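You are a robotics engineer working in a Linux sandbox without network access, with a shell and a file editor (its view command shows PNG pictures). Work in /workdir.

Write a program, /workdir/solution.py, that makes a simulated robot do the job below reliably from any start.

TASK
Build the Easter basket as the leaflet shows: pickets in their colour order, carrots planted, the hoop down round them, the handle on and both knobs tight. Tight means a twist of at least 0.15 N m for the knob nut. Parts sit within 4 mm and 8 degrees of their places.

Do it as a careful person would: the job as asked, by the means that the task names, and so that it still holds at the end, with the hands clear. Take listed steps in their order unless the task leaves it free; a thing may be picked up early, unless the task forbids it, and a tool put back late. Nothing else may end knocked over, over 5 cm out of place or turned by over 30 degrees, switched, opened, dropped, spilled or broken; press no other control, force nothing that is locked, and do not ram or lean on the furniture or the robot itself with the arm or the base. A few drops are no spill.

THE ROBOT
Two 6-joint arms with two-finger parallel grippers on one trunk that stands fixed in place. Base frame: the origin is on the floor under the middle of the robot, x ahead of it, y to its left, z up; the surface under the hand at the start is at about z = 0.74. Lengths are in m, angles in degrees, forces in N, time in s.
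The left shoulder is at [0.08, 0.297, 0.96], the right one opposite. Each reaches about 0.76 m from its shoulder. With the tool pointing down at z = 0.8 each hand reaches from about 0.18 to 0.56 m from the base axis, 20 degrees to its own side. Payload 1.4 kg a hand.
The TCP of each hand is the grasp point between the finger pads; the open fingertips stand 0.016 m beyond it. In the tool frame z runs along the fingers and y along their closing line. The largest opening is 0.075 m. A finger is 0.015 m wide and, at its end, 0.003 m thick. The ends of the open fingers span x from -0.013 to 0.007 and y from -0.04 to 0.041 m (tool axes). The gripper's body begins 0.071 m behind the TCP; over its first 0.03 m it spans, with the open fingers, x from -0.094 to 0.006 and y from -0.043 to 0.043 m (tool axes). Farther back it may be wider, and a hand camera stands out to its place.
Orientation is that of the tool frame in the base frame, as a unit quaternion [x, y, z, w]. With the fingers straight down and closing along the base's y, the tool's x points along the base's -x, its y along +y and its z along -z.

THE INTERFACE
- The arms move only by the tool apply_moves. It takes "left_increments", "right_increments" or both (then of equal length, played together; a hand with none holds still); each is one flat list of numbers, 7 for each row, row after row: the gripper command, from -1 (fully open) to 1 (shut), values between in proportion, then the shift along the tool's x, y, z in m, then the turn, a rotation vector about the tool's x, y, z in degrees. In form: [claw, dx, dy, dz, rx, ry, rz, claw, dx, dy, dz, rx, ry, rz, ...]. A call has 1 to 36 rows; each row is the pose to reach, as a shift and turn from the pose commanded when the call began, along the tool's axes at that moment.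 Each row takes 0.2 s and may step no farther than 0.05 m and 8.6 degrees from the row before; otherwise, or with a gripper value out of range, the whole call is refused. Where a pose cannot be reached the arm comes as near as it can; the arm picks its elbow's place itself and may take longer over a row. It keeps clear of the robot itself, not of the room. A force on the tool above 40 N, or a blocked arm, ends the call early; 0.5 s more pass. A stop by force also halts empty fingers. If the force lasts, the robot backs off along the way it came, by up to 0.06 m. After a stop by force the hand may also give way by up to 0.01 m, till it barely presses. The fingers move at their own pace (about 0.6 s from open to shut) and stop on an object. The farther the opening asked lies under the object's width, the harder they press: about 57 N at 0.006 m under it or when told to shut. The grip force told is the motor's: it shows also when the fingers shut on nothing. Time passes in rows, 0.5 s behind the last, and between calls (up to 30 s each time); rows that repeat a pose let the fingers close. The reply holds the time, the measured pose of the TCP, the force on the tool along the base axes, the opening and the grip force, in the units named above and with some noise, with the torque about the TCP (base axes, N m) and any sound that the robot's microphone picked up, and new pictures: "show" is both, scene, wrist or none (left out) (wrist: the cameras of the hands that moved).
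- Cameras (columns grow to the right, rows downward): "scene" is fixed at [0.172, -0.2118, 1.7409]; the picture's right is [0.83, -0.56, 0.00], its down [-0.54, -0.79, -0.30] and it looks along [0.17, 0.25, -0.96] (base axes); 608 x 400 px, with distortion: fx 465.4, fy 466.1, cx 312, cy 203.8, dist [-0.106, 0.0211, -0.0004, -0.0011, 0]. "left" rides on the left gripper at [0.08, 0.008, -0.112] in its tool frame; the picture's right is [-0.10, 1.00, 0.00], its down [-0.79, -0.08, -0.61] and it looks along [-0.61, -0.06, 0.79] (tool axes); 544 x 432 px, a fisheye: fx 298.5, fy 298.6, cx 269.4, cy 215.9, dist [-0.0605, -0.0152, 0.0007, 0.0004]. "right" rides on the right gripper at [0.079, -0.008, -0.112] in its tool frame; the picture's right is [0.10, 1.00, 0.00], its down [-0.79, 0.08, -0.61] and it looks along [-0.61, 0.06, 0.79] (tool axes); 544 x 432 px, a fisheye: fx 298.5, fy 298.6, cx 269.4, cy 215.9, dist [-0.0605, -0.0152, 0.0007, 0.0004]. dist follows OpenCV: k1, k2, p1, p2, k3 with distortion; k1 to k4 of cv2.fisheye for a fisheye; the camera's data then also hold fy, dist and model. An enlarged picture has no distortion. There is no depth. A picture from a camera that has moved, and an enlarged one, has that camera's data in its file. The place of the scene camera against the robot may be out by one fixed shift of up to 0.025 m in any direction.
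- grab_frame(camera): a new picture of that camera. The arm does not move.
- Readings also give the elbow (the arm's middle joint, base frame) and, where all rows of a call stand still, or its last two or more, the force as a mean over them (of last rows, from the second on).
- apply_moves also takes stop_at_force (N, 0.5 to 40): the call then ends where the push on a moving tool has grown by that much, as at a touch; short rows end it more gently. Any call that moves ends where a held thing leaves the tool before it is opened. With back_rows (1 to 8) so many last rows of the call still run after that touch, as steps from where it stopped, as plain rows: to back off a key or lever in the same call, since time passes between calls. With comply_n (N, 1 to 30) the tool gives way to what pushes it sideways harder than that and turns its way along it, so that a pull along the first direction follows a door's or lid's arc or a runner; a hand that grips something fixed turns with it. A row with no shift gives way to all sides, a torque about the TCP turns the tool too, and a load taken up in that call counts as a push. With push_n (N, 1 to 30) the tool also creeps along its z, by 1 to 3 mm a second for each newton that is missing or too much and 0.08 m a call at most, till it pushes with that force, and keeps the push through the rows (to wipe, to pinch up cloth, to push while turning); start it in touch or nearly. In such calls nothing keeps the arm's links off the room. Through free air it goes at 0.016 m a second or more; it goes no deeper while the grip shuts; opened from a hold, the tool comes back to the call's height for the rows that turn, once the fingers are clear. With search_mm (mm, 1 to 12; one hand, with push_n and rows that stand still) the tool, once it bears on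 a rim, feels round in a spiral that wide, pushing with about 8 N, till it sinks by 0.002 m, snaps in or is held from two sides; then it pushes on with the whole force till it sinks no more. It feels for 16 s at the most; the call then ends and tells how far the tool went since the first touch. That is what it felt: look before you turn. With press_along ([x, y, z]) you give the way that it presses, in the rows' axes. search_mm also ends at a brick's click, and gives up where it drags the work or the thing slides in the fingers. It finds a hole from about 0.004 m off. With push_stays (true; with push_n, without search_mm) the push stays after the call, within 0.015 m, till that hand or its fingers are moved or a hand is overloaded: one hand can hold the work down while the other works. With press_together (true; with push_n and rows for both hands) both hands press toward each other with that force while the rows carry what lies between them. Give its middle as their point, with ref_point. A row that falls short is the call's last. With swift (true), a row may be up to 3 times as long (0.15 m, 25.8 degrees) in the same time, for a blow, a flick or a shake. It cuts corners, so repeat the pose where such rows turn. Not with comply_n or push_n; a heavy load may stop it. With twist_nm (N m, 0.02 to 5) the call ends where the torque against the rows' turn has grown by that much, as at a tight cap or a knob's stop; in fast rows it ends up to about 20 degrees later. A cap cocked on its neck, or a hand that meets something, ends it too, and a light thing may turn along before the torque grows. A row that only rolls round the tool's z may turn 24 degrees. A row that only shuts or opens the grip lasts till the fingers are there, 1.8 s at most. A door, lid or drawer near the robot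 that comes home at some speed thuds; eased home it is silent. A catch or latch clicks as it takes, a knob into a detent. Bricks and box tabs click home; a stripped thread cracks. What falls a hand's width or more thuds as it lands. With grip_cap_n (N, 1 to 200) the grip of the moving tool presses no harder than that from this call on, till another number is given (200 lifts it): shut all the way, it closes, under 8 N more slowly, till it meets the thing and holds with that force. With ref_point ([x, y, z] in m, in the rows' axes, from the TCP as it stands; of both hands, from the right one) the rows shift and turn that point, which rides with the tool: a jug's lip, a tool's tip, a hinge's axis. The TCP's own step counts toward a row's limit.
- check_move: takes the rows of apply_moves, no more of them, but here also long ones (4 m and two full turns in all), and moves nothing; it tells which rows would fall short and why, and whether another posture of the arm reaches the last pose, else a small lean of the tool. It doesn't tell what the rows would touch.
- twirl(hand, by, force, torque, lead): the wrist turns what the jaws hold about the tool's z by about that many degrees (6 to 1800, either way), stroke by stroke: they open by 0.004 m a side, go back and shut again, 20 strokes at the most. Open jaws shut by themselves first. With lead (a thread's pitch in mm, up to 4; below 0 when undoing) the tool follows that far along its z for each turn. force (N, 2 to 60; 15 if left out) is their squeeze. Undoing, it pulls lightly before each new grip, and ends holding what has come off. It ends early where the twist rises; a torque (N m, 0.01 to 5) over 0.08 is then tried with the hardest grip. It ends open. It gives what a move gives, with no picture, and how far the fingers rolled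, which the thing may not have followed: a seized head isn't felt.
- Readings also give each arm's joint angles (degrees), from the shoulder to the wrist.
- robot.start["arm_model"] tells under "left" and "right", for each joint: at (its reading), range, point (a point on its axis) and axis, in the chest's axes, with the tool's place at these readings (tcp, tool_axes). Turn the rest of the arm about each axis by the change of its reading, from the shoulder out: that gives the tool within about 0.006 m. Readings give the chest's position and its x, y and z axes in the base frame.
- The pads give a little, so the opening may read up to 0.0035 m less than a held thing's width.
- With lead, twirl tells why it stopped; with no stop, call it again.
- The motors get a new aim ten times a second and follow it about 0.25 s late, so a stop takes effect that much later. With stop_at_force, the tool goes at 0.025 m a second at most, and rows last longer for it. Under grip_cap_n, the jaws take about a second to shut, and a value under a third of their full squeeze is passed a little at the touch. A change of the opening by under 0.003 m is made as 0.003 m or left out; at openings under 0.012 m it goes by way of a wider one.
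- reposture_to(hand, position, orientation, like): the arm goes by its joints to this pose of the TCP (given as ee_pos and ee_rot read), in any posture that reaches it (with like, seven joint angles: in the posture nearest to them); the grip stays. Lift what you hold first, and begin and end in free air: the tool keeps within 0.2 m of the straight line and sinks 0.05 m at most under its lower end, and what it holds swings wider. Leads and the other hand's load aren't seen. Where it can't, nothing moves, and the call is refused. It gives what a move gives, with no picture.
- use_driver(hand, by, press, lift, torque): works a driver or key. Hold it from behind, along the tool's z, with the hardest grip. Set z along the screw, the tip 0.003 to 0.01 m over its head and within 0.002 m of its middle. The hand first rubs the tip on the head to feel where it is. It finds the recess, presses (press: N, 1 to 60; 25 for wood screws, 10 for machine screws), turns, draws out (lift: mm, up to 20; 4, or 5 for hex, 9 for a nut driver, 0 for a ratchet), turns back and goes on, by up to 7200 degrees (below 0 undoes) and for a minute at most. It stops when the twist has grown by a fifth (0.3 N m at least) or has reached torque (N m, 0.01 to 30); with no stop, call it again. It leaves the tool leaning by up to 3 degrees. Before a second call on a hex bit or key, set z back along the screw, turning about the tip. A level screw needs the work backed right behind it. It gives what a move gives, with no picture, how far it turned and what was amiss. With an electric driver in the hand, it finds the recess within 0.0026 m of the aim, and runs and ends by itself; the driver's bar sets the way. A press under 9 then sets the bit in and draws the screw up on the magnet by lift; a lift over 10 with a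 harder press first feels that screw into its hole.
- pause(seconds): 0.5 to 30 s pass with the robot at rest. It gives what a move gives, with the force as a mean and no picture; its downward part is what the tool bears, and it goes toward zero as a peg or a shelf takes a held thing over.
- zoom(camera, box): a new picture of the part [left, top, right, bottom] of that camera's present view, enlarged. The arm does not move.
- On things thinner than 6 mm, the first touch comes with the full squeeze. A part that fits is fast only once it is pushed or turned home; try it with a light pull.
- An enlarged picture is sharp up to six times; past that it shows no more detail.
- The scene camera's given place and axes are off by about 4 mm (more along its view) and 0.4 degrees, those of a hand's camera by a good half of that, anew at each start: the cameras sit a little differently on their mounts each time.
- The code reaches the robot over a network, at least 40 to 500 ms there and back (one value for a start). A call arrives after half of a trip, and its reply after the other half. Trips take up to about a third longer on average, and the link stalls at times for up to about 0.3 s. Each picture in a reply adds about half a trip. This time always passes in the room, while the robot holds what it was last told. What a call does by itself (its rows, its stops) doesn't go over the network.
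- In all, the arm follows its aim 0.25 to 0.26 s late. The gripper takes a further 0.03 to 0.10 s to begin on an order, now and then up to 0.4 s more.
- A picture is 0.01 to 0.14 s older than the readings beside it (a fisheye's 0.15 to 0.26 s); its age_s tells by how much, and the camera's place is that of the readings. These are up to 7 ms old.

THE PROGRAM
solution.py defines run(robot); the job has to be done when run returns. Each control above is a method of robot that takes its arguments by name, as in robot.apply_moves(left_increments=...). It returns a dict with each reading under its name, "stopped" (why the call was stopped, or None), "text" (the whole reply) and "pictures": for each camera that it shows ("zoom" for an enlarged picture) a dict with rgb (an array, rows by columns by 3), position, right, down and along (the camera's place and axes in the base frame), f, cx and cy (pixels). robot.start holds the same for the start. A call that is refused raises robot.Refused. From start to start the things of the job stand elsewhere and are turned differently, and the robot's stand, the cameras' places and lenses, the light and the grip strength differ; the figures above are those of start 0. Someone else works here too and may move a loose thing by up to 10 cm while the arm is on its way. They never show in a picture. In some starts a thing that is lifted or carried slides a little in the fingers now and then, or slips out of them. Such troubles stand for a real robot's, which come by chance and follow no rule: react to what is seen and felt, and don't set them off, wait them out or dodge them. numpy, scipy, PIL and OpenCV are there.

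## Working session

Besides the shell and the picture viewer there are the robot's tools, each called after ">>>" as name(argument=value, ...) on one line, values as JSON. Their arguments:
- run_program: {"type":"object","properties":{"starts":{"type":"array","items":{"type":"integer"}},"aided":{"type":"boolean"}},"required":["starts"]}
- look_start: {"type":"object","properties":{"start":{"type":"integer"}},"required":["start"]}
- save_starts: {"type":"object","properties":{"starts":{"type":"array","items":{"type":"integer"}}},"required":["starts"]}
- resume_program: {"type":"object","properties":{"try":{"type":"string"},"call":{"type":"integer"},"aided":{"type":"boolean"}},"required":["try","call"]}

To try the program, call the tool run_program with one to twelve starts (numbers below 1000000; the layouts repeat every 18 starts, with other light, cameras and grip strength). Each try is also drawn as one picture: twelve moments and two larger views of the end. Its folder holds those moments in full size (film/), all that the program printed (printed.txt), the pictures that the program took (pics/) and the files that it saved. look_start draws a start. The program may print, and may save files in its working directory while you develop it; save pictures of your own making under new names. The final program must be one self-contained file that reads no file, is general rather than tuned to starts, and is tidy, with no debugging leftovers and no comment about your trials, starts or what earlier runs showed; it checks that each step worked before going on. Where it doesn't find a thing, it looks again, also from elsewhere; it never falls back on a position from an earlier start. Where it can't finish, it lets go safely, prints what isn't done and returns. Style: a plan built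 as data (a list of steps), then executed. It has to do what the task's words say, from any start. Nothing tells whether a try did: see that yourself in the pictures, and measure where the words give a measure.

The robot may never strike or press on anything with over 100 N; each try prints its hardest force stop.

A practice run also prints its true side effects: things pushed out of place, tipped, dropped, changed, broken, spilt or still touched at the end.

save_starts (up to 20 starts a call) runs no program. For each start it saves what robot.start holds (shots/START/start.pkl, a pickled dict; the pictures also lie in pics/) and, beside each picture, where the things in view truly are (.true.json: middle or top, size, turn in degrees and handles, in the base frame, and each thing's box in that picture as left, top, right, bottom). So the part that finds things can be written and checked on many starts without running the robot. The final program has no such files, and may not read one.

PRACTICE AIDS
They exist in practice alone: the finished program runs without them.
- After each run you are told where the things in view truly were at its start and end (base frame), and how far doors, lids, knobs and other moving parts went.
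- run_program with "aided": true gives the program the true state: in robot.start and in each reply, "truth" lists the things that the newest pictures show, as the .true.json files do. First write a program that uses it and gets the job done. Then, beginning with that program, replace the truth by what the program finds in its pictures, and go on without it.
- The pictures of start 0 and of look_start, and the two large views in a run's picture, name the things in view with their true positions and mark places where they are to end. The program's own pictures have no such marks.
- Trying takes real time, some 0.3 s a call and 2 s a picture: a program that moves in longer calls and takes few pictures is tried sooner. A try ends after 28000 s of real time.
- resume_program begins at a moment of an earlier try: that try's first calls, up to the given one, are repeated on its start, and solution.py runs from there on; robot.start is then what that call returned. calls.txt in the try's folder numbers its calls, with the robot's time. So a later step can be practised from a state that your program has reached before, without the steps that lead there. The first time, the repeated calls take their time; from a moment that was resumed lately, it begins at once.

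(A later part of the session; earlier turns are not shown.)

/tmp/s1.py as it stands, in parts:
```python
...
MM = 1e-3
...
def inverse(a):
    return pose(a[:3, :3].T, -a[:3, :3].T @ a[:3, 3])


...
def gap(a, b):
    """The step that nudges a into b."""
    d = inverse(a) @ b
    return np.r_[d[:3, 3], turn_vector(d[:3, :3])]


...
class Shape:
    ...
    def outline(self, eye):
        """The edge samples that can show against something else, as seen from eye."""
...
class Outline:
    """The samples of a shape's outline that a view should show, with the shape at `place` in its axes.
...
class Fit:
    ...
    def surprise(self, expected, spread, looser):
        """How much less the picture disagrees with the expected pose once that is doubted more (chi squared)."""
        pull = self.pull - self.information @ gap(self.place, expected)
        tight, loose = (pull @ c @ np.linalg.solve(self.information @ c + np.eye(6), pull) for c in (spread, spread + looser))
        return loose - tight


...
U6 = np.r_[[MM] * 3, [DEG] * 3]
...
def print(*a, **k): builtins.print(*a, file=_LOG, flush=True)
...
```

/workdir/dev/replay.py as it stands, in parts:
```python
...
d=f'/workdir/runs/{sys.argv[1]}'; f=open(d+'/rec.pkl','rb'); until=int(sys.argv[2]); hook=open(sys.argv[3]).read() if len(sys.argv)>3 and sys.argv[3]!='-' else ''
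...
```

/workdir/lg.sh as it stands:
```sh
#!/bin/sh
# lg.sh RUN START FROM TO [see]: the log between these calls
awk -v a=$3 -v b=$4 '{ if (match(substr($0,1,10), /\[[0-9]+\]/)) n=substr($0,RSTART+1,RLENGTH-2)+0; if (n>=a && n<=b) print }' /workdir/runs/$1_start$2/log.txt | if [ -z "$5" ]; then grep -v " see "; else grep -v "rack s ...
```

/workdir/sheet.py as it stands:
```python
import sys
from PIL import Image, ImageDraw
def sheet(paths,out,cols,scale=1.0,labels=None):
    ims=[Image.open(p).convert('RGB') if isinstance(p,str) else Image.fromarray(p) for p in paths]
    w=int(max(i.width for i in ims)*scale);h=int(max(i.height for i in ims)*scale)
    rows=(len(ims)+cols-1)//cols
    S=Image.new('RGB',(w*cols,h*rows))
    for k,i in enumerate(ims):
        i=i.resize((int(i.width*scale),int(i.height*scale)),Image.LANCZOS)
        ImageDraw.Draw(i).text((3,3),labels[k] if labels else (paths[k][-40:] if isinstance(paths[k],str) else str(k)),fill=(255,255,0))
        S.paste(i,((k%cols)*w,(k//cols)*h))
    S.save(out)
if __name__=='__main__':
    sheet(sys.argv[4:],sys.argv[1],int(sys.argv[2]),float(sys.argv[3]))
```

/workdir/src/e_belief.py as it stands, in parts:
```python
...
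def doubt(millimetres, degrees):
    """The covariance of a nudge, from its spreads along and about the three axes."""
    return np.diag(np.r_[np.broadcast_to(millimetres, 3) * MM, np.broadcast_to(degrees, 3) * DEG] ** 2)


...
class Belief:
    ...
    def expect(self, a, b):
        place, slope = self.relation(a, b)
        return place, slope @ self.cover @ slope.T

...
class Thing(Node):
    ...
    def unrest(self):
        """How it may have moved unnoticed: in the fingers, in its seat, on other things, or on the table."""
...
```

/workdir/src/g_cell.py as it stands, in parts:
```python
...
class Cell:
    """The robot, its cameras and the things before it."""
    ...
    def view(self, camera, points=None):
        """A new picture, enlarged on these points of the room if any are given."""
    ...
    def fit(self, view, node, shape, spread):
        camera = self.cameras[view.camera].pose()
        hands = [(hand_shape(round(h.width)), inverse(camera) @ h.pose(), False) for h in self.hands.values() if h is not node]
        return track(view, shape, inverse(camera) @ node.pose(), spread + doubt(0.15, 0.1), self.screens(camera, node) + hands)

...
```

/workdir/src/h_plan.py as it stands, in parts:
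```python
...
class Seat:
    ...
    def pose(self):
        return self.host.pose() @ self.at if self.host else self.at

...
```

```bash
cd /workdir && ./lg.sh 075 2068 136 168 see | head -90; ls runs/075_start2068/ov | awk -F. '$1>140 && $1<170' | tr '\n' ' '
```

```text
[136] t247 l glide z87.2 err [0.1 1. 1. -0. -0.2 -0.3] F [-1.2 0.9 1.3] w 18.8 0.1
 [137] see l pink picket share 0.98/0.98 n 59 moved [-0.2 0. -0.4 -0.1 0. 0.]
[138] t248 l grip 0 F [-1. 0.8 1.2] w 4.0 50.9
[139] t251 l glide z115.3 err [-2.2 0.1 -0.8 0.1 -0. -0.] F [2.3 0.1 -2.8] w 4.0 51.2
 [141] see l pink picket share 1.00/1.00 n 57 moved [-0.3 -0.1 0.1 -0. 0.1 -0.]
== LOWER left pink picket base [0.391 -0.143 0.747]
[142] t258 l travel [0.392 -0.138 0.857] err [1.6 0.4 1.4 0.1 -0.2 0.] F [-0.6 0. 2.] w 4.0 50.9
 [143] see l base share 0.93/0.96 n 380 moved [-0.5 0.7 -0.9 0.1 0. -0.1]
 [143] see l pink picket share 0.98/0.98 n 58 moved [0.3 0.1 0. -0. -0.1 0.]
 [143] see l hoop share 0.83/0.87 n 496 moved [-0.2 -0.2 -0.1 0.1 -0. -0.5]
 [143] see l hoop share 0.85/0.90 n 497 moved [-0.4 -0.3 -0.1 0.1 0. -0.8]
 [143] see l knob nut share 1.00/1.00 n 53 moved [-0.3 -0. 0.1 0. 0. 0.1]
 [143] see l knob nut share 1.00/1.00 n 70 moved [-0. 0. -0.3 0.1 -0.1 -0.]
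[144] t263 r travel [0.232 -0.136 0.909] err [-0.2 0.4 1.5 -0.1 0.1 0.2] F [1.9 0.5 1.1] w 75.2 0.1
[145] t264 l glide z114.0 err [1.5 -0.6 1.5 -0.1 -0.5 0.2] F [-0.3 0.4 1.6] w 4.0 50.8
 [146] see r base share 0.96/0.98 n 105 moved [3.1 -0.7 3.3 -0.2 -0.4 -0.]
 [146] see r pink picket share 0.96/0.96 n 82 moved [0.9 0.1 -2.2 -0.2 -0.3 -0.]
 [147] see l base share 0.97/0.98 n 100 moved [0.2 -0.7 1. -0.1 0.1 0.2]
 [147] see l pink picket share 1.00/1.00 n 32 moved [-1.7 3.9 3.8 2.5 0.6 -1.8]
[148] t266 l glide z96.6 err [-0.5 -0.1 5.3 0.1 -0.3 -0.] F [-4.2 3.3 1.6] w 4.0 50.8
 BLOCKED 1 [-0.6 0.6 -0.1] aim [0.1 -0.2 -0.]
[149] t268 l glide z117.6 err [-0.9 0.5 -2.8 0.2 0.1 0.1] F [-0.5 -0.5 -1.2] w 4.0 50.6
 [150] see r base share 0.97/0.98 n 107 moved [-0.1 0.5 0.4 0.1 -0. -0.1]
 [150] see r pink picket share 0.98/0.98 n 64 moved [0.5 -0.8 0.4 -0.3 -0. 0.1]
 [151] see l base share 0.91/0.91 n 73 moved [0.3 -0.8 0.5 -0.1 0.1 0.2]
 [151] see l pink picket share 1.00/1.00 n 32 moved [-1.9 4.7 4.5 3.2 1. -1.4]
[152] t270 l glide z96.7 err [0.8 -1.5 5.2 -0.4 -0.3 0.] F [-1.3 0.3 4.1] w 4.0 51.0
 BLOCKED 2 [-1.4 -2.1 0.3] aim [0.1 -0.2 -0.]
[153] t271 l glide z112.7 err [0.1 0.1 -0.4 0.1 0.1 -0.1] F [-0.4 0. -1.7] w 4.0 50.9
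[154] t273 l glide z96.7 err [1.7 -0.7 5.9 -0.5 -0.4 0.3] F [0.2 -1.2 2.5] w 4.0 50.7
 BLOCKED 3 [-0.1 -2.7 0.2] aim [0.1 -0.2 -0.]
[155] t274 l glide z117.7 err [-0.6 0.4 -1.3 0.1 -0. 0.2] F [0.4 0. -0.8] w 4.0 50.9
 [156] see r base share 0.97/0.98 n 107 moved [-0.1 0.1 0.1 0. -0. -0.]
 [156] see r pink picket share 0.98/0.98 n 92 moved [0.7 -1.6 -2.1 -0.9 -0.3 0.4]
 [157] see l base share 0.86/0.87 n 71 moved [0.3 0.4 -0.1 -0. -0. 0.1]
 [157] see l pink picket share 0.85/0.85 n 34 moved [-1.3 5.9 4.5 3.9 1. -1.4]
[158] t276 l glide z98.6 err [2.4 -2.1 3.8 -0.5 -0.4 0.4] F [-2.6 1.4 2.] w 4.0 50.8
[159] t278 l glide z91.6 err [2.7 -0.9 10.3 -0.5 -0.5 0.4] F [-0.6 1.8 4.] w 4.0 51.4
 [160] see r base share 0.86/0.87 n 91 moved [0.2 -0.2 0.1 -0. 0. 0.]
 [160] see r pink picket share 1.00/1.00 n 68 moved [0.2 -1.6 -0.5 -0.7 -0.3 0.]
 [161] see l base share 0.78/0.79 n 89 moved [-0.3 -0.3 0.1 -0. -0. -0.]
 [161] see l base share 0.79/0.80 n 88 moved [-0.5 -0.3 0. -0. -0. -0.]
 [161] see l pink picket share 0.94/0.94 n 31 moved [-1.7 7.5 3.9 4.8 1.3 -1.4]
[162] t281 l glide z91.1 err [1.7 -1.7 10.8 -0.5 -0.5 0.5] F [-3.6 3.7 2.7] w 4.0 50.6
 [163] see r base share 0.86/0.87 n 89 moved [0.3 0. -0. 0. 0. -0.1]
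 [163] see r pink picket share 1.00/1.00 n 70 moved [1.2 -1.1 0. -0.3 -0.1 -0.2]
 [164] see l base share 0.76/0.77 n 87 moved [-0.2 -0. 0.1 -0. -0. 0.]
 [164] see l base share 0.76/0.76 n 87 moved [-0.4 -0. -0. -0. -0. 0.]
 [164] see l pink picket share 0.91/0.91 n 32 moved [-2. 8.3 2.8 5.1 1.4 -1.3]
[165] t283 l glide z89.0 err [3.5 -0.9 12.7 -0.8 -0.5 0.5] F [-1.7 2.2 4.1] w 4.0 51.0
 [166] see r base share 0.78/0.79 n 99 moved [0. -0. 0. 0. 0. -0.]
 [166] see r base share 0.78/0.79 n 100 moved [0. -0. 0. 0. 0. -0.]
 [166] see r pink picket share 1.00/1.00 n 70 moved [-0.4 -0.8 0.2 -0.2 0. -0.2]
 [167] see l base share 0.74/0.75 n 92 moved [0.4 0.3 -0.9 0. -0.1 0.]
 [167] see l base share 0.74/0.75 n 93 moved [0.7 0.3 -0.8 0. -0.1 0.]
 [167] see l pink picket share 0.94/0.94 n 32 moved [-2.1 9.2 1.7 5.4 1.4 -1.2]
[168] t286 l glide z122.7 err [-0.1 1.2 -1.6 -0.1 0.3 -0.3] F [-0.1 -0.4 -1.8] w 4.0 51.1
Trying again: the pink picket stops short of its seat.
CHECKPOINT 168 fitted 3 real 403
== LOWER left pink picket picket rack [0.513 0.136 0.746]
141.jpg 143.jpg 146.jpg 147.jpg 150.jpg 151.jpg 156.jpg 157.jpg 160.jpg 161.jpg 163.jpg 164.jpg 166.jpg 167.jpg 
```

```bash
cd /workdir && cat dev/rec.py; cd runs/075_start2068/ov; python3 /workdir/sheet.py /workdir/v/a.png 4 0.6 146.jpg 147.jpg 150.jpg 151.jpg 156.jpg 157.jpg 166.jpg 167.jpg
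```

```text
# ---- dev harness
import pickle, time, traceback, os, json, glob
np.set_printoptions(precision=3, suppress=True, linewidth=170)
U6 = np.r_[[MM] * 3, [DEG] * 3]
import builtins
_LOG = open('log.txt', 'w')
def print(*a, **k): builtins.print(*a, file=_LOG, flush=True)
class Rec:
    def __init__(s, robot):
        s.r, s.start, s.Refused, s.n, s.t0, s.busy = robot, robot.start, robot.Refused, 0, time.time(), 0
        s.f = open('rec.pkl', 'wb'); pickle.dump(('start', {}, robot.start), s.f); s.truth = robot.start.get('truth'); s.last = robot.start
    def __getattr__(s, m):
        if m.startswith('__'): raise AttributeError(m)
        def call(**kw):
            t = time.time(); s.n += 1
            r = getattr(s.r, m)(**kw); s.busy += time.time() - t
            pickle.dump((m, kw, r), s.f); s.f.flush()
            if r.get('truth'): s.truth = r['truth']
            if 'clock' in r and 'left_ee_pos' in r: s.last = r
            odd = [l for l in r['text'].split('\n') if l and not l.startswith(('clock', 'left', 'right', 'chest', 'every row', 'stops so far'))]
            if r.get('stopped') or (odd and m not in ('zoom', 'grab_frame')): print('   [%d] %s' % (s.n, m), r.get('stopped'), ' | '.join(odd)[:400])
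            return r
        return call
    def __reduce__(s): return (int, (0,))
def dump_fit(cell, view, node, shape, fit, before):
    name = getattr(node, 'name', '?')
    g = gap(before, fit.place) / U6
    print('   [%d] see %s %s share %.2f/%.2f n %d moved %s' % (cell.robot.n, view.camera[0], name, fit.share, fit.fair, fit.count, g.round(1)))
    if hasattr(fit, 'outline'):
        if not hasattr(view, 'im'): view.im = cv2.resize(np.clip(view.rgb * 1.25, 0, 255).astype(np.uint8), None, fx=1.5, fy=1.5, interpolation=cv2.INTER_CUBIC)
        for p, l in zip(fit.outline.pixel, fit.like.max(1)):
            cv2.circle(view.im, tuple((((p + .5) * 1.5 - .5) * 16).round().astype(int).tolist()), 12, (0, 255, 0) if l > .4 else (255, 0, 0), -1, cv2.LINE_AA, 4)
        os.makedirs('ov', exist_ok=True); cv2.imwrite('ov/%03d.jpg' % cell.robot.n, view.im[..., ::-1])
_fit = Cell.fit
def _logged_fit(self, view, node, shape, *a, **k):
    before = self.belief.expect(self.cameras[view.camera], node)[0]
    fit = _fit(self, view, node, shape, *a, **k)
    if fit.count >= 15 and (node not in self.hands.values() or fit.share < .7): dump_fit(self, view, node, shape, fit, before)
    return fit
Cell.fit = _logged_fit
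def true_things(s):
    T = {}
    for f in glob.glob(f'/workdir/shots/{s % 18}/pics/*.true.json'):
        for t in json.load(open(f))['things']: T[t['name'], tuple(t['centre'])] = t
    return list(T.values())
def start_no(): return int(os.getcwd().split('start')[-1])
def compare(cell, s):
    T = true_things(s); out = []
    for t in cell.things:
        c = [np.array(u['centre']) for u in T if u['name'].endswith(t.name)]
        if c: out.append((t.name, round(min(np.linalg.norm(t.middle() - u) for u in c) / MM, 1) if t.found else None))
    return out
```

```bash
cd /workdir && cat src/e_belief.py
```

```text
# ---------------------------------------------------------------- what is believed

def doubt(millimetres, degrees):
    """The covariance of a nudge, from its spreads along and about the three axes."""
    return np.diag(np.r_[np.broadcast_to(millimetres, 3) * MM, np.broadcast_to(degrees, 3) * DEG] ** 2)


def seen_from(a):
    """Turns a nudge of a frame into the nudge of the frame that rides on it at a."""
    back, (x, y, z) = a[:3, :3].T, a[:3, 3]
    return np.block([[back, back @ np.array([[0, z, -y], [-z, 0, x], [y, -x, 0]])], [np.zeros((3, 3)), back]])


def doubt_at(a, millimetres, degrees):
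    """The same doubt of a frame, for the frame that rides on it at a."""
    return seen_from(a) @ doubt(millimetres, degrees) @ seen_from(a).T


class Belief:
    """One Kalman filter over the errors of the arms, the cameras and all things."""

    def __init__(self):
        self.cover, self.members = np.zeros((0, 0)), []

    def enrol(self, member, cover):
        start = len(self.cover)
        self.cover = block_diag(self.cover, cover)
        self.members.append(member)
        return slice(start, len(self.cover))

    def relation(self, a, b):
        """The pose of b in a (None: the room), and how it hangs on the errors."""
        if a is None:
            return b.pose(), b.slope()
        place = inverse(a.pose()) @ b.pose()
        return place, b.slope() - seen_from(place) @ a.slope()

    def expect(self, a, b):
        place, slope = self.relation(a, b)
        return place, slope @ self.cover @ slope.T

    def learn(self, a, b, place, information, pull=np.zeros(6)):
        """Take in that b is at `place` in a."""
        total = np.zeros(len(self.cover))
        for _ in range(3):
            now, slope = self.relation(a, b)
            shared = self.cover @ slope.T
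            gain = shared @ np.linalg.inv(information @ slope @ shared + np.eye(6))
            step = gain @ (information @ (gap(now, place) + slope @ total) + pull) - total
            total += step
            for member in self.members:
                member.correct(step[member.block])
        self.cover = self.cover - gain @ information @ shared.T
        self.cover = (self.cover + self.cover.T) / 2


class Node:
    """A frame that is believed to be at `at` in its parent."""

    def __init__(self, belief, at, cover, parent=None):
        self.belief, self.at, self.parent = belief, at, parent
        self.block = belief.enrol(self, cover)

    def pose(self):
        return self.parent.pose() @ self.at if self.parent else self.at

    def slope(self):
        slope = seen_from(self.at) @ self.parent.slope() if self.parent else np.zeros((6, len(self.belief.cover)))
        slope[:, self.block] += np.eye(6)
        return slope

    def correct(self, step):
        self.at = nudged(self.at, step)

    def loosen(self, cover):
        self.belief.cover[self.block, self.block] += cover

    def put(self, parent, at, cover):
        self.parent, self.at = parent, at
        self.belief.cover[self.block] = self.belief.cover[:, self.block] = 0
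        self.loosen(cover)

    def pass_to(self, parent):
        """Ride on another parent from now on, without moving."""
        at, slope = self.belief.relation(parent, self)
        change = np.eye(len(self.belief.cover))
        change[self.block] = slope
        self.belief.cover = change @ self.belief.cover @ change.T
        self.parent, self.at = parent, at

    def rides_on(self, other):
        return self.parent is not None and (self.parent is other or self.parent.rides_on(other))


class Thing(Node):
    def __init__(self, belief, kind):
        super().__init__(belief, np.eye(4), np.zeros((6, 6)))
        self.kind, self.name = kind, kind.name
        self.found, self.fallen, self.askew, self.seat, self.false_alarms = False, False, False, None, 0

    @property
    def shape(self):
        pinched = self.name == "carrot" and isinstance(self.parent, Arm)
        return carrot_shape(round(self.parent.width * 2) / 2) if pinched else self.kind.shape

    def put(self, parent, at, cover):
        super().put(parent, at, cover)
        self.seat, self.askew = None, False

    def loosen(self, cover):
        free = np.r_[np.ones(5), not self.kind.round]
        super().loosen(cover * free * free[:, None])

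    def turn_round(self):
        """Swap the names of its two equal ends."""
        signs = np.array([-1, -1, 1, -1, -1, 1])
        self.belief.cover[self.block] *= signs[:, None]
        self.belief.cover[:, self.block] *= signs
        self.at = self.at @ about("z", 180)

    def middle(self):
        return carry(self.pose(), self.shape.middle)

    def corners(self):
        return carry(self.pose(), self.shape.corners)

    def depth(self):
        """How far (mm) it must be lifted to be out of its seat, or of whatever it may have fallen into."""
        if self.askew:
            return HOLE_DEPTH if self.shape.size < SMALL else STUD_TOP - (self.corners()[:, 2].min() - TABLE) / MM
        return max(self.seat.levels, default=0) - self.seat.miss(self).height if self.seat else 0.0

    def leaning(self, height):
        """The pose of its seat, moved with its lean: tilted for a round thing, else shifted as far as it leans at that height."""
        if self.kind.round:
            return self.pose() @ about("z", -yaw_of(inverse(self.seat.pose()) @ self.pose()))
        return shift(*carry(self.pose(), (0, 0, height)) - carry(self.seat.pose(), (0, 0, height))) @ self.seat.pose()

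    def unrest(self):
        """How it may have moved unnoticed: in the fingers, in its seat, on other things, or on the table."""
        if isinstance(self.parent, Arm):
            return doubt_at(self.at, (4, 0.5, 4), (2, 7, 1.5))
        if self.parent:
            return doubt((0.3, 0.3, 0.5), (5, 5, 1) if self.name == "carrot" else (3, 3, 1))
        if self.askew:
            return doubt_at(shift(*-self.shape.middle), 4, 8)
        return doubt_at(pose(self.at[:3, :3]), (6, 6, 0), (0, 0, 5))


class Arm:
    """Where the tool truly is, given the motors' readings: a model whose errors the pictures teach."""

    SPREADS = {"offset": np.array([1.5, 1.2, 1.5, 2.5, 2.5, 1.5]), "scale": np.full(6, 0.012),
               "sag": np.array([0, 0.1, 0.3, 0.5, 0.2, 0]), "backlash": np.full(6, 0.04),
               "footing": np.r_[np.array([6, 4, 3]) * MM, np.array([0.35, 0.35, 0]) * DEG],
               "lean": np.array([0.5, 1.2, 0.3, 0.4, 1.0, 0.2]) * DEG,
               "hand": np.r_[np.full(3, 0.5 * MM), np.array([0.2, 0.2, 0.8]) * DEG],
               "slack": np.r_[np.full(3, 0.45 * MM), np.full(3, 0.13 * DEG)]}
    BACKLASH = np.array([0.16, 0.08, 0.04, 0.03, 0.07, 0.04])
    MIDDLE = np.array([0, 30, 75, 60, 0, 0])
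    WEIGHTS = ((1, (0, 0, 0.13), 14), (2, (0.12, 0, 0.05), 10), (3, (0, 0, -0.05), 4.5), (4, (0, 0, 0), 4), (5, (0, 0, -0.07), 7))

    def __init__(self, belief, name, q):
        self.belief, self.name, self.parent = belief, name, None
        self.q, self.play, self.load = q, np.zeros(6), (np.zeros(3), 0.0)
        self.spread = np.array(list(self.SPREADS.values()))
        self.error = np.zeros(self.spread.size)
        self.block = belief.enrol(self, np.eye(self.spread.size))
        self._pose = self._slope = None

    def weight_on_joints(self, q):
        frames, torque = links(self.name, q), np.zeros(6)
        for link, point, weight in (*self.WEIGHTS, (6, *self.load)):
            place = carry(frames[link], point)
            for j in range(1, min(link, 4) + 1):
                lever, axis = place - frames[j][:3, 3], frames[j][:3, 0 if j == 4 else 1]
                torque[j] += weight * (lever[0] * axis[1] - lever[1] * axis[0])
        return torque

    def truly(self, q, play, error=None, load=None):
        error = self.error if error is None else error
        load = self.weight_on_joints(q) if load is None else load
        offset, scale, sag, backlash, footing, lean, hand, slack = error.reshape(-1, 6) * self.spread
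        frames = links(self.name, q + offset + scale * (q - self.MIDDLE) + sag * load - (self.BACKLASH + backlash) * play)
        tool = frames[-1]
        tool[:3, :3] = turn(frames[0][:3, :3] @ lean[:3] + lean[3:]) @ tool[:3, :3]
        foot = shift(*SHOULDER_AT[self.name])
        return nudged(nudged(foot, footing) @ inverse(foot) @ tool, hand + slack)

    def reading_for(self, target, play=np.zeros(6)):
        """The joint readings at which the tool is truly at the target."""
        told = target
        for _ in range(4):
            q = joints_for(self.name, told)
            told = tool_at(self.name, q) @ inverse(self.truly(q, play)) @ target
        return joints_for(self.name, told)

    def pose(self):
        if self._pose is None:
            self._pose = self.truly(self.q, self.play)
        return self._pose

    def slope(self):
        if self._slope is None:
            load = self.weight_on_joints(self.q)
            self._slope = np.array([gap(self.pose(), self.truly(self.q, self.play, self.error + step, load)) / 1e-3
                                    for step in np.eye(len(self.error)) * 1e-3]).T
        slope = np.zeros((6, len(self.belief.cover)))
        slope[:, self.block] = self._slope
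        return slope

    def correct(self, step):
        self.error, self._pose = self.error + step, None

    def rides_on(self, other):
        return False

    def moved_to(self, q):
        change = q - self.q
        kept = np.exp(-np.linalg.norm(change) / 12 - min(np.linalg.norm(change), 0.5) / 10)
        slack = slice(self.block.stop - 6, self.block.stop)
        self.belief.cover[slack] *= kept
        self.belief.cover[:, slack] *= kept
        self.belief.cover[slack, slack] += np.eye(6) * (1 - kept ** 2)
        self.error[-6:] *= kept
        self.q, self.play = q, np.clip(self.play + change / 0.15, -1, 1)
        self._pose = self._slope = None
```

View /workdir/v/a.png

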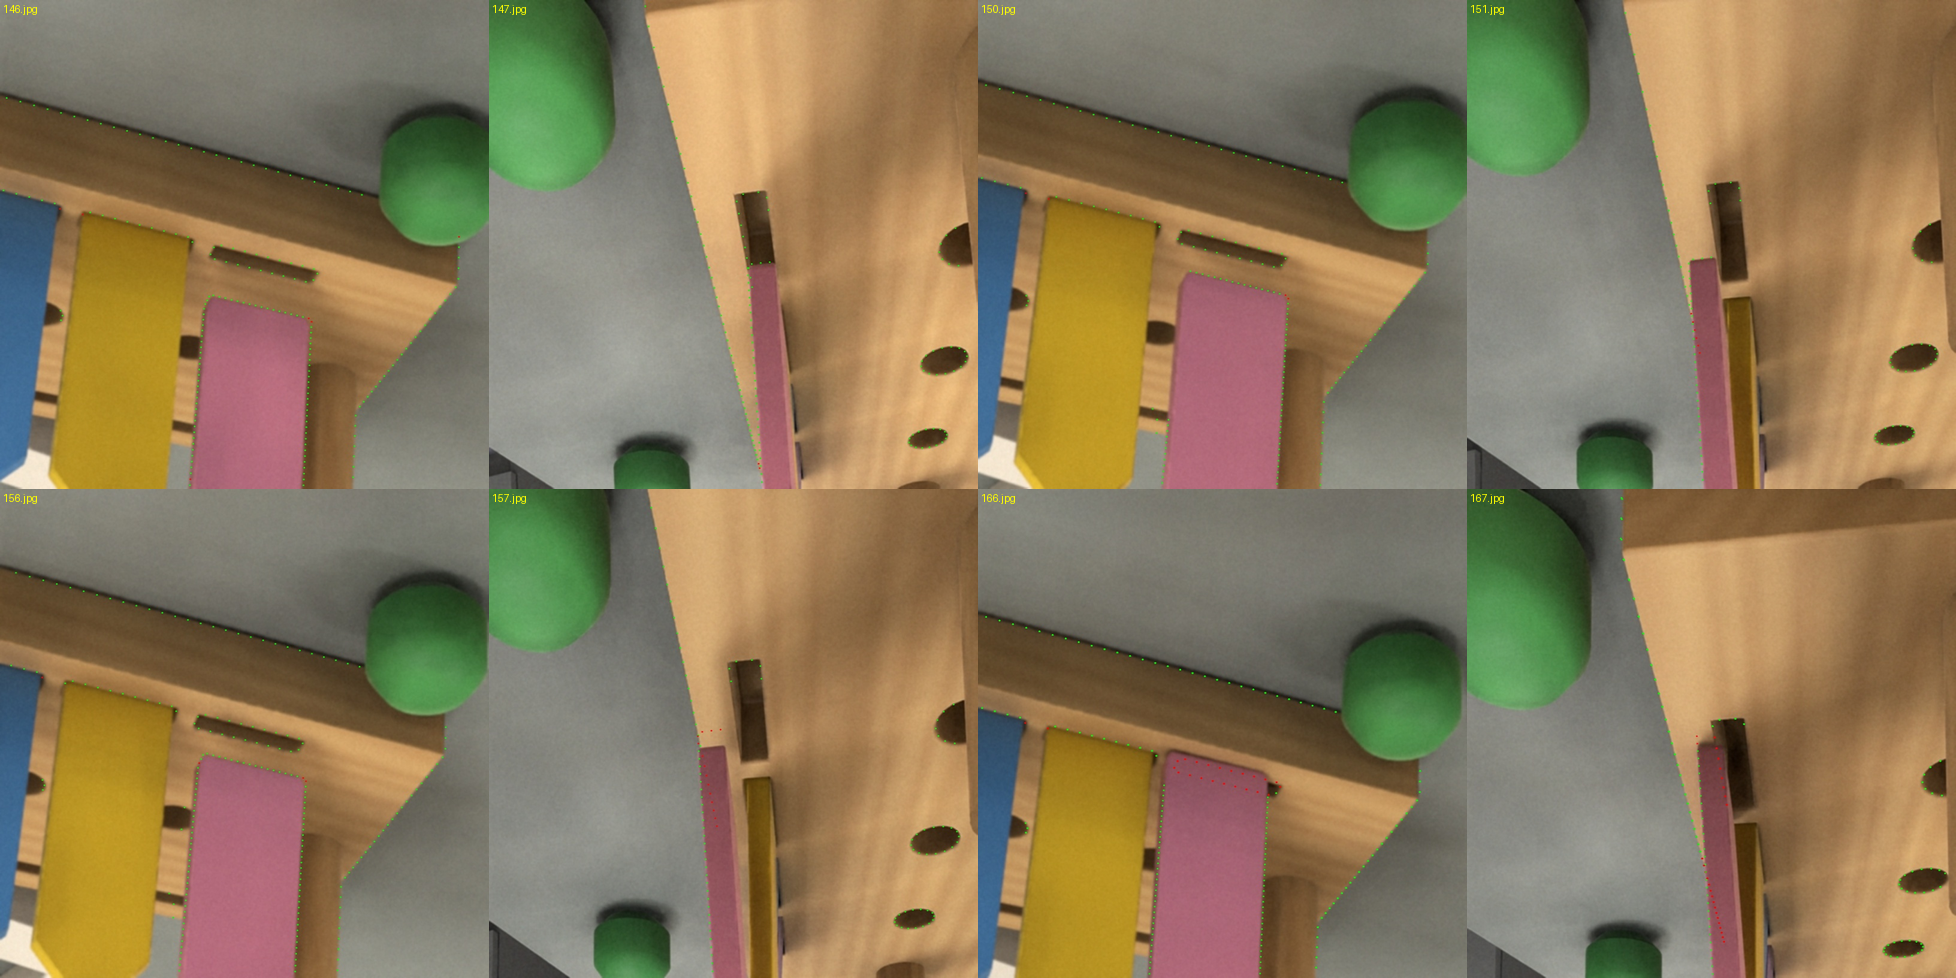

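```bash
cd /workdir && sed -n 1,300p src/c_sight.py; cat dev/replay.py dev/hk3.py
```

```text
# ---------------------------------------------------------------- pictures

# A paint is a stretch in (log red/green, log blue/green) against the table's, its spread, and a range of log brightness.
PAINTS = {
    "wood": ((0.21, -0.28), (0.30, -0.42), 0.04, (-0.6, 1.1)),
    "brass": ((0.16, -0.35), (0.28, -0.80), 0.07, (-0.9, 1.2)),
    "rack": ((0.22, -0.06), (0.40, -0.30), 0.04, (-1.4, 0.2)),
    "carrot": ((0.44, -0.16), (0.72, -0.70), 0.06, (-1.2, 0.9)),
    "green": ((-0.35, -0.40), (-0.62, -0.55), 0.13, (-1.4, 0.8)),
    "blue": ((-0.32, 0.26), (-0.48, 0.42), 0.09, (-0.9, 1.0)),
    "yellow": ((0.14, -0.75), (0.26, -1.35), 0.08, (-0.9, 1.0)),
    "pink": ((0.40, 0.22), (0.53, 0.12), 0.065, (-0.9, 1.0)),
    "lilac": ((0.20, 0.42), (0.29, 0.31), 0.06, (-0.9, 1.0)),
    "white": ((0.01, 0.01), (0.09, -0.08), 0.035, (-0.2, 2.0)),
    "finger": ((0.0, 0.06), (0.12, -0.08), 0.07, (-2.5, -0.3)),
}
DIRECTIONS = 12


def tones(rgb):
    light = np.log(rgb + 6.0)
    return np.stack([light[..., 0] - light[..., 1], light[..., 2] - light[..., 1], light.mean(-1)], -1)


def misfit(tone, paint, shade=0.0):
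    """How many spreads a tone lies from a paint; shade admits faces that are that much darker."""
    (u, v), (u1, v1), spread, (dark, bright) = PAINTS[paint]
    x, y, light = tone[..., 0] - u, tone[..., 1] - v, tone[..., 2]
    part = np.clip((x * (u1 - u) + y * (v1 - v)) / ((u1 - u) ** 2 + (v1 - v) ** 2), 0, 1)
    light = np.maximum(dark - shade - light, 0) + np.maximum(light - bright, 0)
    return np.sqrt(((x - part * (u1 - u)) ** 2 + (y - part * (v1 - v)) ** 2) / spread ** 2 + (light / 0.1) ** 2)


def sampled(image, pixels):
    flat = pixels.astype(np.float32).reshape(-1, pixels.shape[-2], 2)
    out = cv2.remap(image, flat, None, cv2.INTER_LINEAR, borderMode=cv2.BORDER_REPLICATE)
    return out.reshape(pixels.shape[:-1] + image.shape[2:])


class Lens:
    def __init__(self, picture):
        self.focal = np.array([picture["f"], picture.get("fy", picture["f"])], float)
        self.centre = np.array([picture["cx"], picture["cy"]], float)
        self.model, self.dist = picture.get("model"), picture.get("dist")
        self.size = np.array(picture["rgb"].shape[1::-1])
        u, _, v = np.linalg.svd(np.array([picture["right"], picture["down"], picture["along"]]).T)
        self.told = pose(u @ v, picture["position"])

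    def project(self, points):
        x, y, z, k = points[..., 0], points[..., 1], points[..., 2], self.dist
        if self.model == "fisheye":
            r = np.hypot(x, y) + 1e-12
            angle = np.minimum(np.arctan2(r, z), 1.3)
            a2 = angle * angle
            scale = angle * (1 + a2 * (k[0] + a2 * (k[1] + a2 * (k[2] + a2 * k[3])))) / r
            u, v = x * scale, y * scale
        else:
            u, v = x / np.maximum(z, 1e-3), y / np.maximum(z, 1e-3)
            if self.model:
                r2 = np.minimum(u * u + v * v, 2.0)
                scale = 1 + r2 * (k[0] + r2 * (k[1] + r2 * k[4]))
                u, v = (u * scale + 2 * k[2] * u * v + k[3] * (r2 + 2 * u * u),
                        v * scale + k[2] * (r2 + 2 * v * v) + 2 * k[3] * u * v)
        return np.stack([u, v], -1) * self.focal + self.centre

    def shows(self, points, border=3):
        pixels = self.project(points)
        inside = ((pixels > border) & (pixels < self.size - 1 - border)).all(-1)
        return inside & (points[..., 2] > 0.53 * np.linalg.norm(points, axis=-1))


class View(Lens):
    def __init__(self, camera, picture, balance):
        super().__init__(picture)
        self.camera, self.balance = camera, balance
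        self.rgb = cv2.GaussianBlur(picture["rgb"].astype(np.float32), (0, 0), 0.7)
        self.tone = (tones(self.rgb) - balance).astype(np.float32)
        self.light = cv2.GaussianBlur(self.tone[..., 2], (0, 0), 1.0)
        self._painted, self._borders = {}, {}

    def painted(self, paint):
        if paint not in self._painted:
            mask = 1 / (1 + (misfit(self.tone, paint, 0.3 * (paint == "white")) / 2.2) ** 6)
            self._painted[paint] = (mask * self.standing_out() if paint == "white" else mask).astype(np.float32)
        return self._painted[paint]

    def level(self, image, wide=False):
        """An image without its bright details, up to about the width of the white parts."""
        angle = ((0.045, 0.06) if self.camera == "scene" else (0.13, 0.3))[wide]
        return cv2.morphologyEx(image, cv2.MORPH_OPEN, np.ones((int(self.focal[0] * angle),) * 2, np.uint8))

    def standing_out(self):
        """Where the view is brighter than the lit table, or than the grey close by."""
        grey = cv2.erode((misfit(self.tone, "white", 0.5) < 3).astype(np.uint8), np.ones((7, 7), np.uint8))
        table, close = np.maximum(self.level(self.light, wide=True), -0.15), self.level(np.where(grey, self.light, 9))
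        return np.clip((self.light - np.minimum(table + 0.14, close + 0.2)) / 0.16, 0, 1)

    def streaks(self):
        """Where the view is bright over a small width only, unlike a patch of sunlight."""
        return np.clip((self.light - self.level(self.light)) / 0.5, 0, 1)

    def borders(self, paint, reach):
        """For each direction, how near a pixel is to a border of that paint facing that way (half size)."""
        if (paint, reach) not in self._borders:
            smooth = cv2.GaussianBlur(self.painted(paint), (0, 0), 1.0)
            dx, dy = (cv2.Sobel(smooth, cv2.CV_32F, *d, scale=-1 / 8) for d in ((1, 0), (0, 1)))
            strength = np.hypot(dx, dy) + 1e-6
            disc = cv2.getStructuringElement(cv2.MORPH_ELLIPSE, (reach // 2 * 2 + 1,) * 2)
            maps = []
            for a in np.arange(DIRECTIONS) * 2 * np.pi / DIRECTIONS:
                facing = np.clip(((dx * float(np.cos(a)) + dy * float(np.sin(a))) / strength - 0.75) * 6, 0, 1)
                edge = cv2.dilate(np.minimum(strength * 7, 1) * facing, np.ones((2, 2), np.uint8))[::2, ::2]
                edge = cv2.GaussianBlur(cv2.dilate(edge, disc), (0, 0), 0.3 + reach / 4)
                maps.append(np.pad(edge, 1))
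            self._borders[paint, reach] = np.array(maps)
        return self._borders[paint, reach]


def table_tone(picture):
    """The commonest greyish tone on the work area."""
    lens = Lens(picture)
    grid = np.stack(np.meshgrid(np.arange(0.25, 0.6, 0.012), np.arange(-0.3, 0.25, 0.012), [TABLE]), -1)
    points = carry(inverse(lens.told), grid.reshape(-1, 3))
    image = cv2.GaussianBlur(picture["rgb"].astype(np.float32), (0, 0), 1.0)
    found = tones(sampled(image, lens.project(points)))
    found = found[lens.shows(points) | (lens.shows(points).sum() < 30)]
    lit = found[:, 2] > min(np.log(62), np.percentile(found[:, 2], 80) - 0.2)
    found = found[lit & (abs(found[:, :2] - np.median(found[lit, :2], 0)) < 0.17).all(1)]
    near = np.linalg.norm((found[:, None] - found) / (0.03, 0.03, 0.15), axis=-1) < 1
    return found[near[near.sum(1).argmax()]].mean(0)


# ---------------------------------------------------------------- fitting shapes to pictures

class Outline:
    """The samples of a shape's outline that a view should show, with the shape at `place` in its axes.

    `others` may hide it: each is a shape, its pose, and whether that is given in the first shape's axes.
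    """

    def __init__(self, view, shape, place, others, limit, margin=1.5 * MM):
        index, outward = shape.outline(inverse(place)[:3, 3])
        points = carry(place, shape.point[index])
        keep, behind = view.shows(points), np.full((2, len(index)), np.inf)
        self.whole = len(index)
        for k, (other, at, rides) in enumerate([(shape, place, False), *others]):
            rows = np.flatnonzero(keep)
            keep[rows], depths = self._sights(shape, index[rows], points[rows], other, place @ at if rides else at, margin if k else None)
            behind[:, rows] = np.minimum(behind[:, rows], depths)
        keep &= shape.rim[index] | (behind[0] <= behind[1])
        self.count = int(keep.sum())
        chosen = np.flatnonzero(keep)
        if self.count > limit:
            chosen = chosen[np.sort(np.random.default_rng(0).permutation(self.count)[:limit])]
        index, outward = index[chosen], outward[chosen]
        self.point, self.paint, self.rim = shape.point[index], shape.paint[index], shape.rim[index]
        self.owner, self.face = shape.owner[index], shape.face[index]
        self.pixel = view.project(carry(place, self.point))
        along = unit(view.project(carry(place, self.point + 0.1 * MM * shape.tangent[index])) - self.pixel)
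        normal = along[:, ::-1] * (1, -1)
        out = view.project(carry(place, self.point + 0.1 * MM * outward)) - self.pixel
        self.normal = normal * np.sign((normal * out).sum(1))[:, None]
        self.scale = np.linalg.norm(out, axis=1) / (0.1 * MM)
        moved = [view.project(carry(nudged(place, step), self.point)) - self.pixel for step in np.eye(6) * 1e-5]
        self.slope = (np.stack(moved, -1) * self.normal[..., None]).sum(1) / 1e-5
        self.swell = ((view.project(carry(place, self.point * shape.swelling)) - self.pixel) * self.normal).sum(1)

    @staticmethod
    def _sights(shape, index, points, other, at, margin):
        """Which samples the other shape leaves in sight, and how far behind each it shows another paint, and the same."""
        back = inverse(at)
        eye, rays = back[:3, 3], points @ back[:3, :3].T
        length = np.linalg.norm(rays, axis=1)
        free, depths = np.ones(len(index), bool), np.full((2, len(index)), np.inf)
        for k, solid in enumerate(other.solids):
            to = solid.middle - eye
            near = np.flatnonzero(to @ to - (rays @ to / length) ** 2 < (solid.radius + 6 * MM) ** 2)
            if margin is None:
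                near = near[shape.owner[index[near]] != k]
            if len(near):
                enter, leave = solid.crossing(eye, rays[near], 0.3 * MM if margin is None else margin)
                free[near[(enter < leave) & (enter < 1 - (1 * MM + 2 * (margin or 0)) / length[near]) & (enter > 0)]] = False
                same = (shape.paint[index[near]] == solid.paint).astype(int)
                met = (enter < leave) & (np.where(same, leave, enter) > 1)
                depths[same, near] = np.minimum(depths[same, near], np.where(met, enter, np.inf))
        return free, depths

    def doubt(self, spread):
        return np.sqrt(np.maximum((self.slope @ spread * self.slope).sum(1), 1e-9))

    def candidates(self, view, reach):
        """Along each sample's normal: where colour steps lie (pixels), and how well each suits its paint."""
        steps = np.arange(-reach - 3, reach + 4)
        lines = self.pixel[:, None] + self.normal[:, None] * steps[:, None]
        side = (self.normal[:, ::-1] * (1, -1))[:, None]
        colour = np.mean([sampled(view.rgb, lines + k * side) for k in (-1.5, 0, 1.5)], axis=0)
        change = colour[:, 2:] - colour[:, :-2]
        change = np.sqrt(((change - 0.5 * change.mean(-1, keepdims=True)) ** 2).sum(-1))
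        before, here, after = change[:, 1:-3], change[:, 2:-2], change[:, 3:-1]
        offset = steps[3:-3] + 0.5 * (before - after) / np.minimum(before - 2 * here + after, -1e-6)
        tone = tones(colour) - view.balance
        inner, outer = tone[:, :-6], tone[:, 6:]
        contrast = np.linalg.norm((inner - outer) * (1.5, 1.5, 1), axis=-1)
        score = ((here >= before) & (here > after)) * np.clip((contrast - 0.05) / 0.15, 0, 1)
        score = score * np.clip(here / (change.max(1, keepdims=True) * 0.25 + 2.5), 0, 1)
        self.blind = np.zeros(len(score), bool)
        for paint in set(self.paint):
            rows = self.paint == paint
            sides = np.array([inner[rows, reach], outer[rows, reach]])
            self.blind[rows] = ((misfit(sides, paint) < 2.5) & ((sides[..., 2] > 0.1) | (paint != "white"))).all(0)
            better = misfit(outer[rows], paint) - misfit(inner[rows], paint)
            brighter = (inner[rows, :, 2] - outer[rows, :, 2]) * (5 * self.rim[rows, None] - 2 * (paint == "finger"))
            suits = np.clip(0.5 + np.clip(better / 2, -1, 1.5) + np.clip(brighter, -0.5, 0.7), 0.03, 1)
            score[rows] *= suits / (1 + (misfit(inner[rows], paint, 0.6) / 3.5) ** 4)
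        return np.where(score > 0, offset, 0), score


class Fit:
    """A shape's pose in a camera's axes, and what the picture alone tells of a further nudge."""

    def __init__(self, place, information=None, pull=None, share=0.0, fair=0.0, count=0, seen=0.0):
        self.place, self.information, self.pull = place, information, pull
        self.share, self.fair, self.count, self.seen = share, fair, count, seen

    def surprise(self, expected, spread, looser):
        """How much less the picture disagrees with the expected pose once that is doubted more (chi squared)."""
        pull = self.pull - self.information @ gap(self.place, expected)
        tight, loose = (pull @ c @ np.linalg.solve(self.information @ c + np.eye(6), pull) for c in (spread, spread + looser))
        return loose - tight


def search(view, shape, guess, spread, others, rng):
    """Coarse poses of a shape whose place is too unsure for its edges to be followed."""
    outline = Outline(view, shape, guess, others, 120)
    if outline.count < 8:
        return [guess]
    doubt = np.percentile(outline.doubt(spread), 75)
    if doubt < 3:
        return [guess]
    values, axes = np.linalg.eigh(spread)
    root = axes * np.sqrt(np.maximum(values, 0))
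    bins = np.round(np.arctan2(outline.normal[:, 1], outline.normal[:, 0]) / (2 * np.pi) * DIRECTIONS)
    bins = bins.astype(int) % DIRECTIONS
    draws, width = rng.normal(size=(1500, 6)) * 1.2, 0.35
    for reach in [r for r in (16, 8, 4) if r < doubt * 0.7] + [2, 2]:
        steps = draws @ root.T
        points = Rotation.from_rotvec(steps[:, 3:]).as_matrix() @ outline.point.T + steps[:, :3, None]
        cell = np.rint(view.project(carry(guess, points.transpose(0, 2, 1))) / 2).astype(int) + 1
        score = -0.004 * (draws ** 2).sum(1)
        for paint in set(outline.paint):
            maps, rows = view.borders(paint, reach), outline.paint == paint
            u, v = (np.clip(cell[:, rows, k], 0, maps.shape[2 - k] - 1) for k in (0, 1))
            score += maps[bins[rows], v, u].sum(1) / len(bins)
        best = draws[np.argsort(-score)[:25]]
        width = min(width, 0.7 * reach / doubt)
        noise = rng.normal(size=(700, 6)) * width * rng.choice((0.5, 1, 2.5), (700, 1))
        draws = np.vstack([best, best[rng.integers(0, 25, 700)] + noise])
    starts = [best[0]]
    for draw in best[1:]:
        if len(starts) < 2 and np.abs(outline.slope @ root @ (draw - starts[0])).mean() > 4:
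            starts.append(draw)
    return [nudged(guess, root @ draw) for draw in starts]


def follow(view, shape, start, guess, spread, others):
    """Pull the shape's outline onto the picture's edges; the seventh unknown is its girth."""
    place, prior, girth = start, block_diag(np.linalg.inv(spread + np.eye(6) * 1e-12), 1), 0.0
    for reach, widths in ((12, (5, 4, 3, 2.5)), (7, (2.5, 2, 1.5)), (4, (1.5, 1.2, 1, 1))):
        outline = Outline(view, shape, place, others, 450)
        if outline.count < 8:
            return Fit(place, count=outline.count)
        offset, score = outline.candidates(view, reach)
        variance = (0.5 ** 2 + (0.12 * MM * outline.scale) ** 2) * max(1, len(score) / 60)
        home, step, slope = np.r_[gap(place, guess), 0], np.r_[np.zeros(6), girth], np.c_[outline.slope, outline.swell]
        for width in widths:
            width = np.hypot(width, 0.12 * MM * outline.scale)[:, None]
            like = score * np.exp(-0.5 * ((offset - (slope @ step)[:, None]) / width) ** 2)
            weight = like / (like.sum(1, keepdims=True) + 0.15) / variance[:, None]
            information = slope.T * weight.sum(1) @ slope
            pull = slope.T @ (weight * offset).sum(1)
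            step = np.linalg.solve(information + prior, pull + prior @ home)
        place, girth = nudged(place, step[:6]), step[6]
    shared = information[:6, 6] / (information[6, 6] + 1)
    pull, information = pull[:6] - shared * pull[6], information[:6, :6] - np.outer(shared, information[6, :6])
    found, worth = np.minimum(like.max(1) * 1.5, 1), np.where((outline.paint == "white") & ~outline.rim, 0.3, 1)
    fit = Fit(place, information, pull - information @ step[:6], found @ worth / worth.sum(),
              found @ worth / (np.maximum(found, ~outline.blind) @ worth + 1e-6), outline.count, outline.count / outline.whole)
    fit.outline, fit.like = outline, like
    return fit


def track(view, shape, guess, spread, others=()):
    starts = search(view, shape, guess, spread, others, np.random.default_rng(1))
    return max((follow(view, shape, s, guess, spread, others) for s in starts), key=lambda fit: fit.share)


# ---------------------------------------------------------------- searching the table

"""replay.py NNN_startS until [hook.py] [solution]: run a solution (default: the run's own) on the recorded replies of that run (in /tmp/rp)"""
import sys,glob,pickle,os,shutil
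d=f'/workdir/runs/{sys.argv[1]}'; f=open(d+'/rec.pkl','rb'); until=int(sys.argv[2]); hook=open(sys.argv[3]).read() if len(sys.argv)>3 and sys.argv[3]!='-' else ''
src=open(sys.argv[4] if len(sys.argv)>4 else d+'/solution.py').read()
w='/tmp/rp%d/'%os.getpid()+os.path.basename(d); shutil.rmtree(w,ignore_errors=True); os.makedirs(w); os.chdir(w)
import types; m=types.ModuleType('sol'); sys.modules['sol']=m; G=m.__dict__; exec(compile(src,'solution.py','exec'),G)
class R:
    class Refused(Exception): pass
    start=pickle.load(f)[2]; n=0
    def __getattr__(s,name):
        def call(**kw):
            s.n+=1
            try: m,k,r=pickle.load(f)
            except EOFError: raise G['Enough']
            if m!=name or s.n>until: print('ended at',s.n,name,m); raise G['Enough']
            return r
        return call
G['checkpoint']=lambda job:None; G['RUN']=sys.argv[1]
exec(hook,G)
G['run'](R())
if 'finish' in G: G['finish']()
_acc = Cell.accept
def _accept(cell, view, node, fit):
    tr = cell.robot.n >= 528 and node.name == 'yellow picket' and node.seat and node.pose()[1, 3] < -0.02
    a = np.round(node.seat.miss(node), 1) if tr else 0
    _acc(cell, view, node, fit)
    if tr: builtins.print(cell.robot.n, view.camera[0], 'n', fit.count, 'sh %.2f' % fit.share, a, '->', np.round(node.seat.miss(node), 1), node.seat.has(node), (np.sqrt(np.diag(cell.belief.expect(node.parent, node)[1])) / U6).round(1))
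Cell.accept = _accept
```

```bash
cd /workdir && cat > dev/hk4.py <<'E'
_acc = Cell.accept
def _accept(cell, view, node, fit):
    tr = cell.robot.n >= 140 and node.name == 'pink picket' and isinstance(node.parent, Arm)
    if tr:
        h = node.parent; a = node.at.copy(); sd = (np.sqrt(np.diag(cell.belief.cover[node.block, node.block])) / U6).round(1)
        exp, spread = cell.belief.expect(cell.cameras[view.camera], node)
        base = next(t for t in cell.things if t.name == 'base'); p0 = (inverse(base.pose()) @ node.pose())[:3, 3] / MM
    _acc(cell, view, node, fit)
    if tr:
        builtins.print(cell.robot.n, view.camera[0], 'n', fit.count, 'sd', sd, 'rel', (np.sqrt(np.diag(spread)) / U6).round(1), 'step', (gap(a, node.at) / U6).round(1), p0.round(1), ((inverse(base.pose()) @ node.pose())[:3, 3] / MM).round(1), 'sur %.0f' % fit.surprise(exp, spread + doubt(0.15, 0.1), node.unrest()))
        if view.camera == 'left' and cell.robot.n in (147, 151):
            pickle.dump((view.rgb, fit.outline.pixel, fit.like, Outline(view, node.shape, exp, [], 500).pixel), open('/workdir/v/o%d.pkl' % cell.robot.n, 'wb'))
Cell.accept = _accept
E
timeout 560 python3 dev/replay.py 075_start2068 158 dev/hk4.py | tail -20
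```

```text
141 l n 57 sd [2.4 0.5 1.  0.4 1.5 0.4] rel [2.4 0.5 1.  0.4 1.5 0.4] step [-0.1 -0.1  0.  -0.   0.1 -0. ] [348.1   0.2  31.8] [348.    0.   31.8] sur 0
143 l n 58 sd [1.5 0.2 0.9 0.1 1.  0.3] rel [1.5 0.2 0.9 0.1 1.  0.3] step [ 0.1  0.   0.  -0.   0.   0. ] [47.4 42.  35.8] [47.5 42.  35.8] sur 0
146 r n 82 sd [10.9  2.6  4.1  1.8  7.1  1.8] rel [10.9  2.7  4.2  1.8  7.1  1.8] step [ 2.  -3.5 -4.4 -2.3 -0.8  0.6] [45.5 41.1 32.6] [47.5 37.5 28.2] sur 2
150 r n 64 sd [1.3 1.8 1.2 1.2 0.8 0.8] rel [1.3 1.9 1.3 1.2 0.8 0.9] step [ 0.3 -0.5  0.  -0.3 -0.1  0.1] [47.1 43.4 28.1] [47.6 42.6 28.4] sur 1
156 r n 92 sd [1.7 1.7 1.3 1.1 1.1 0.7] rel [1.8 1.8 1.4 1.2 1.1 0.7] step [ 0.6 -1.5 -1.7 -0.9 -0.3  0.4] [47.4 44.  29.7] [48.1 42.5 27.6] sur 3
ended at 159 apply_moves apply_moves
fitted 3 calls 159 real 58 busy 0
```

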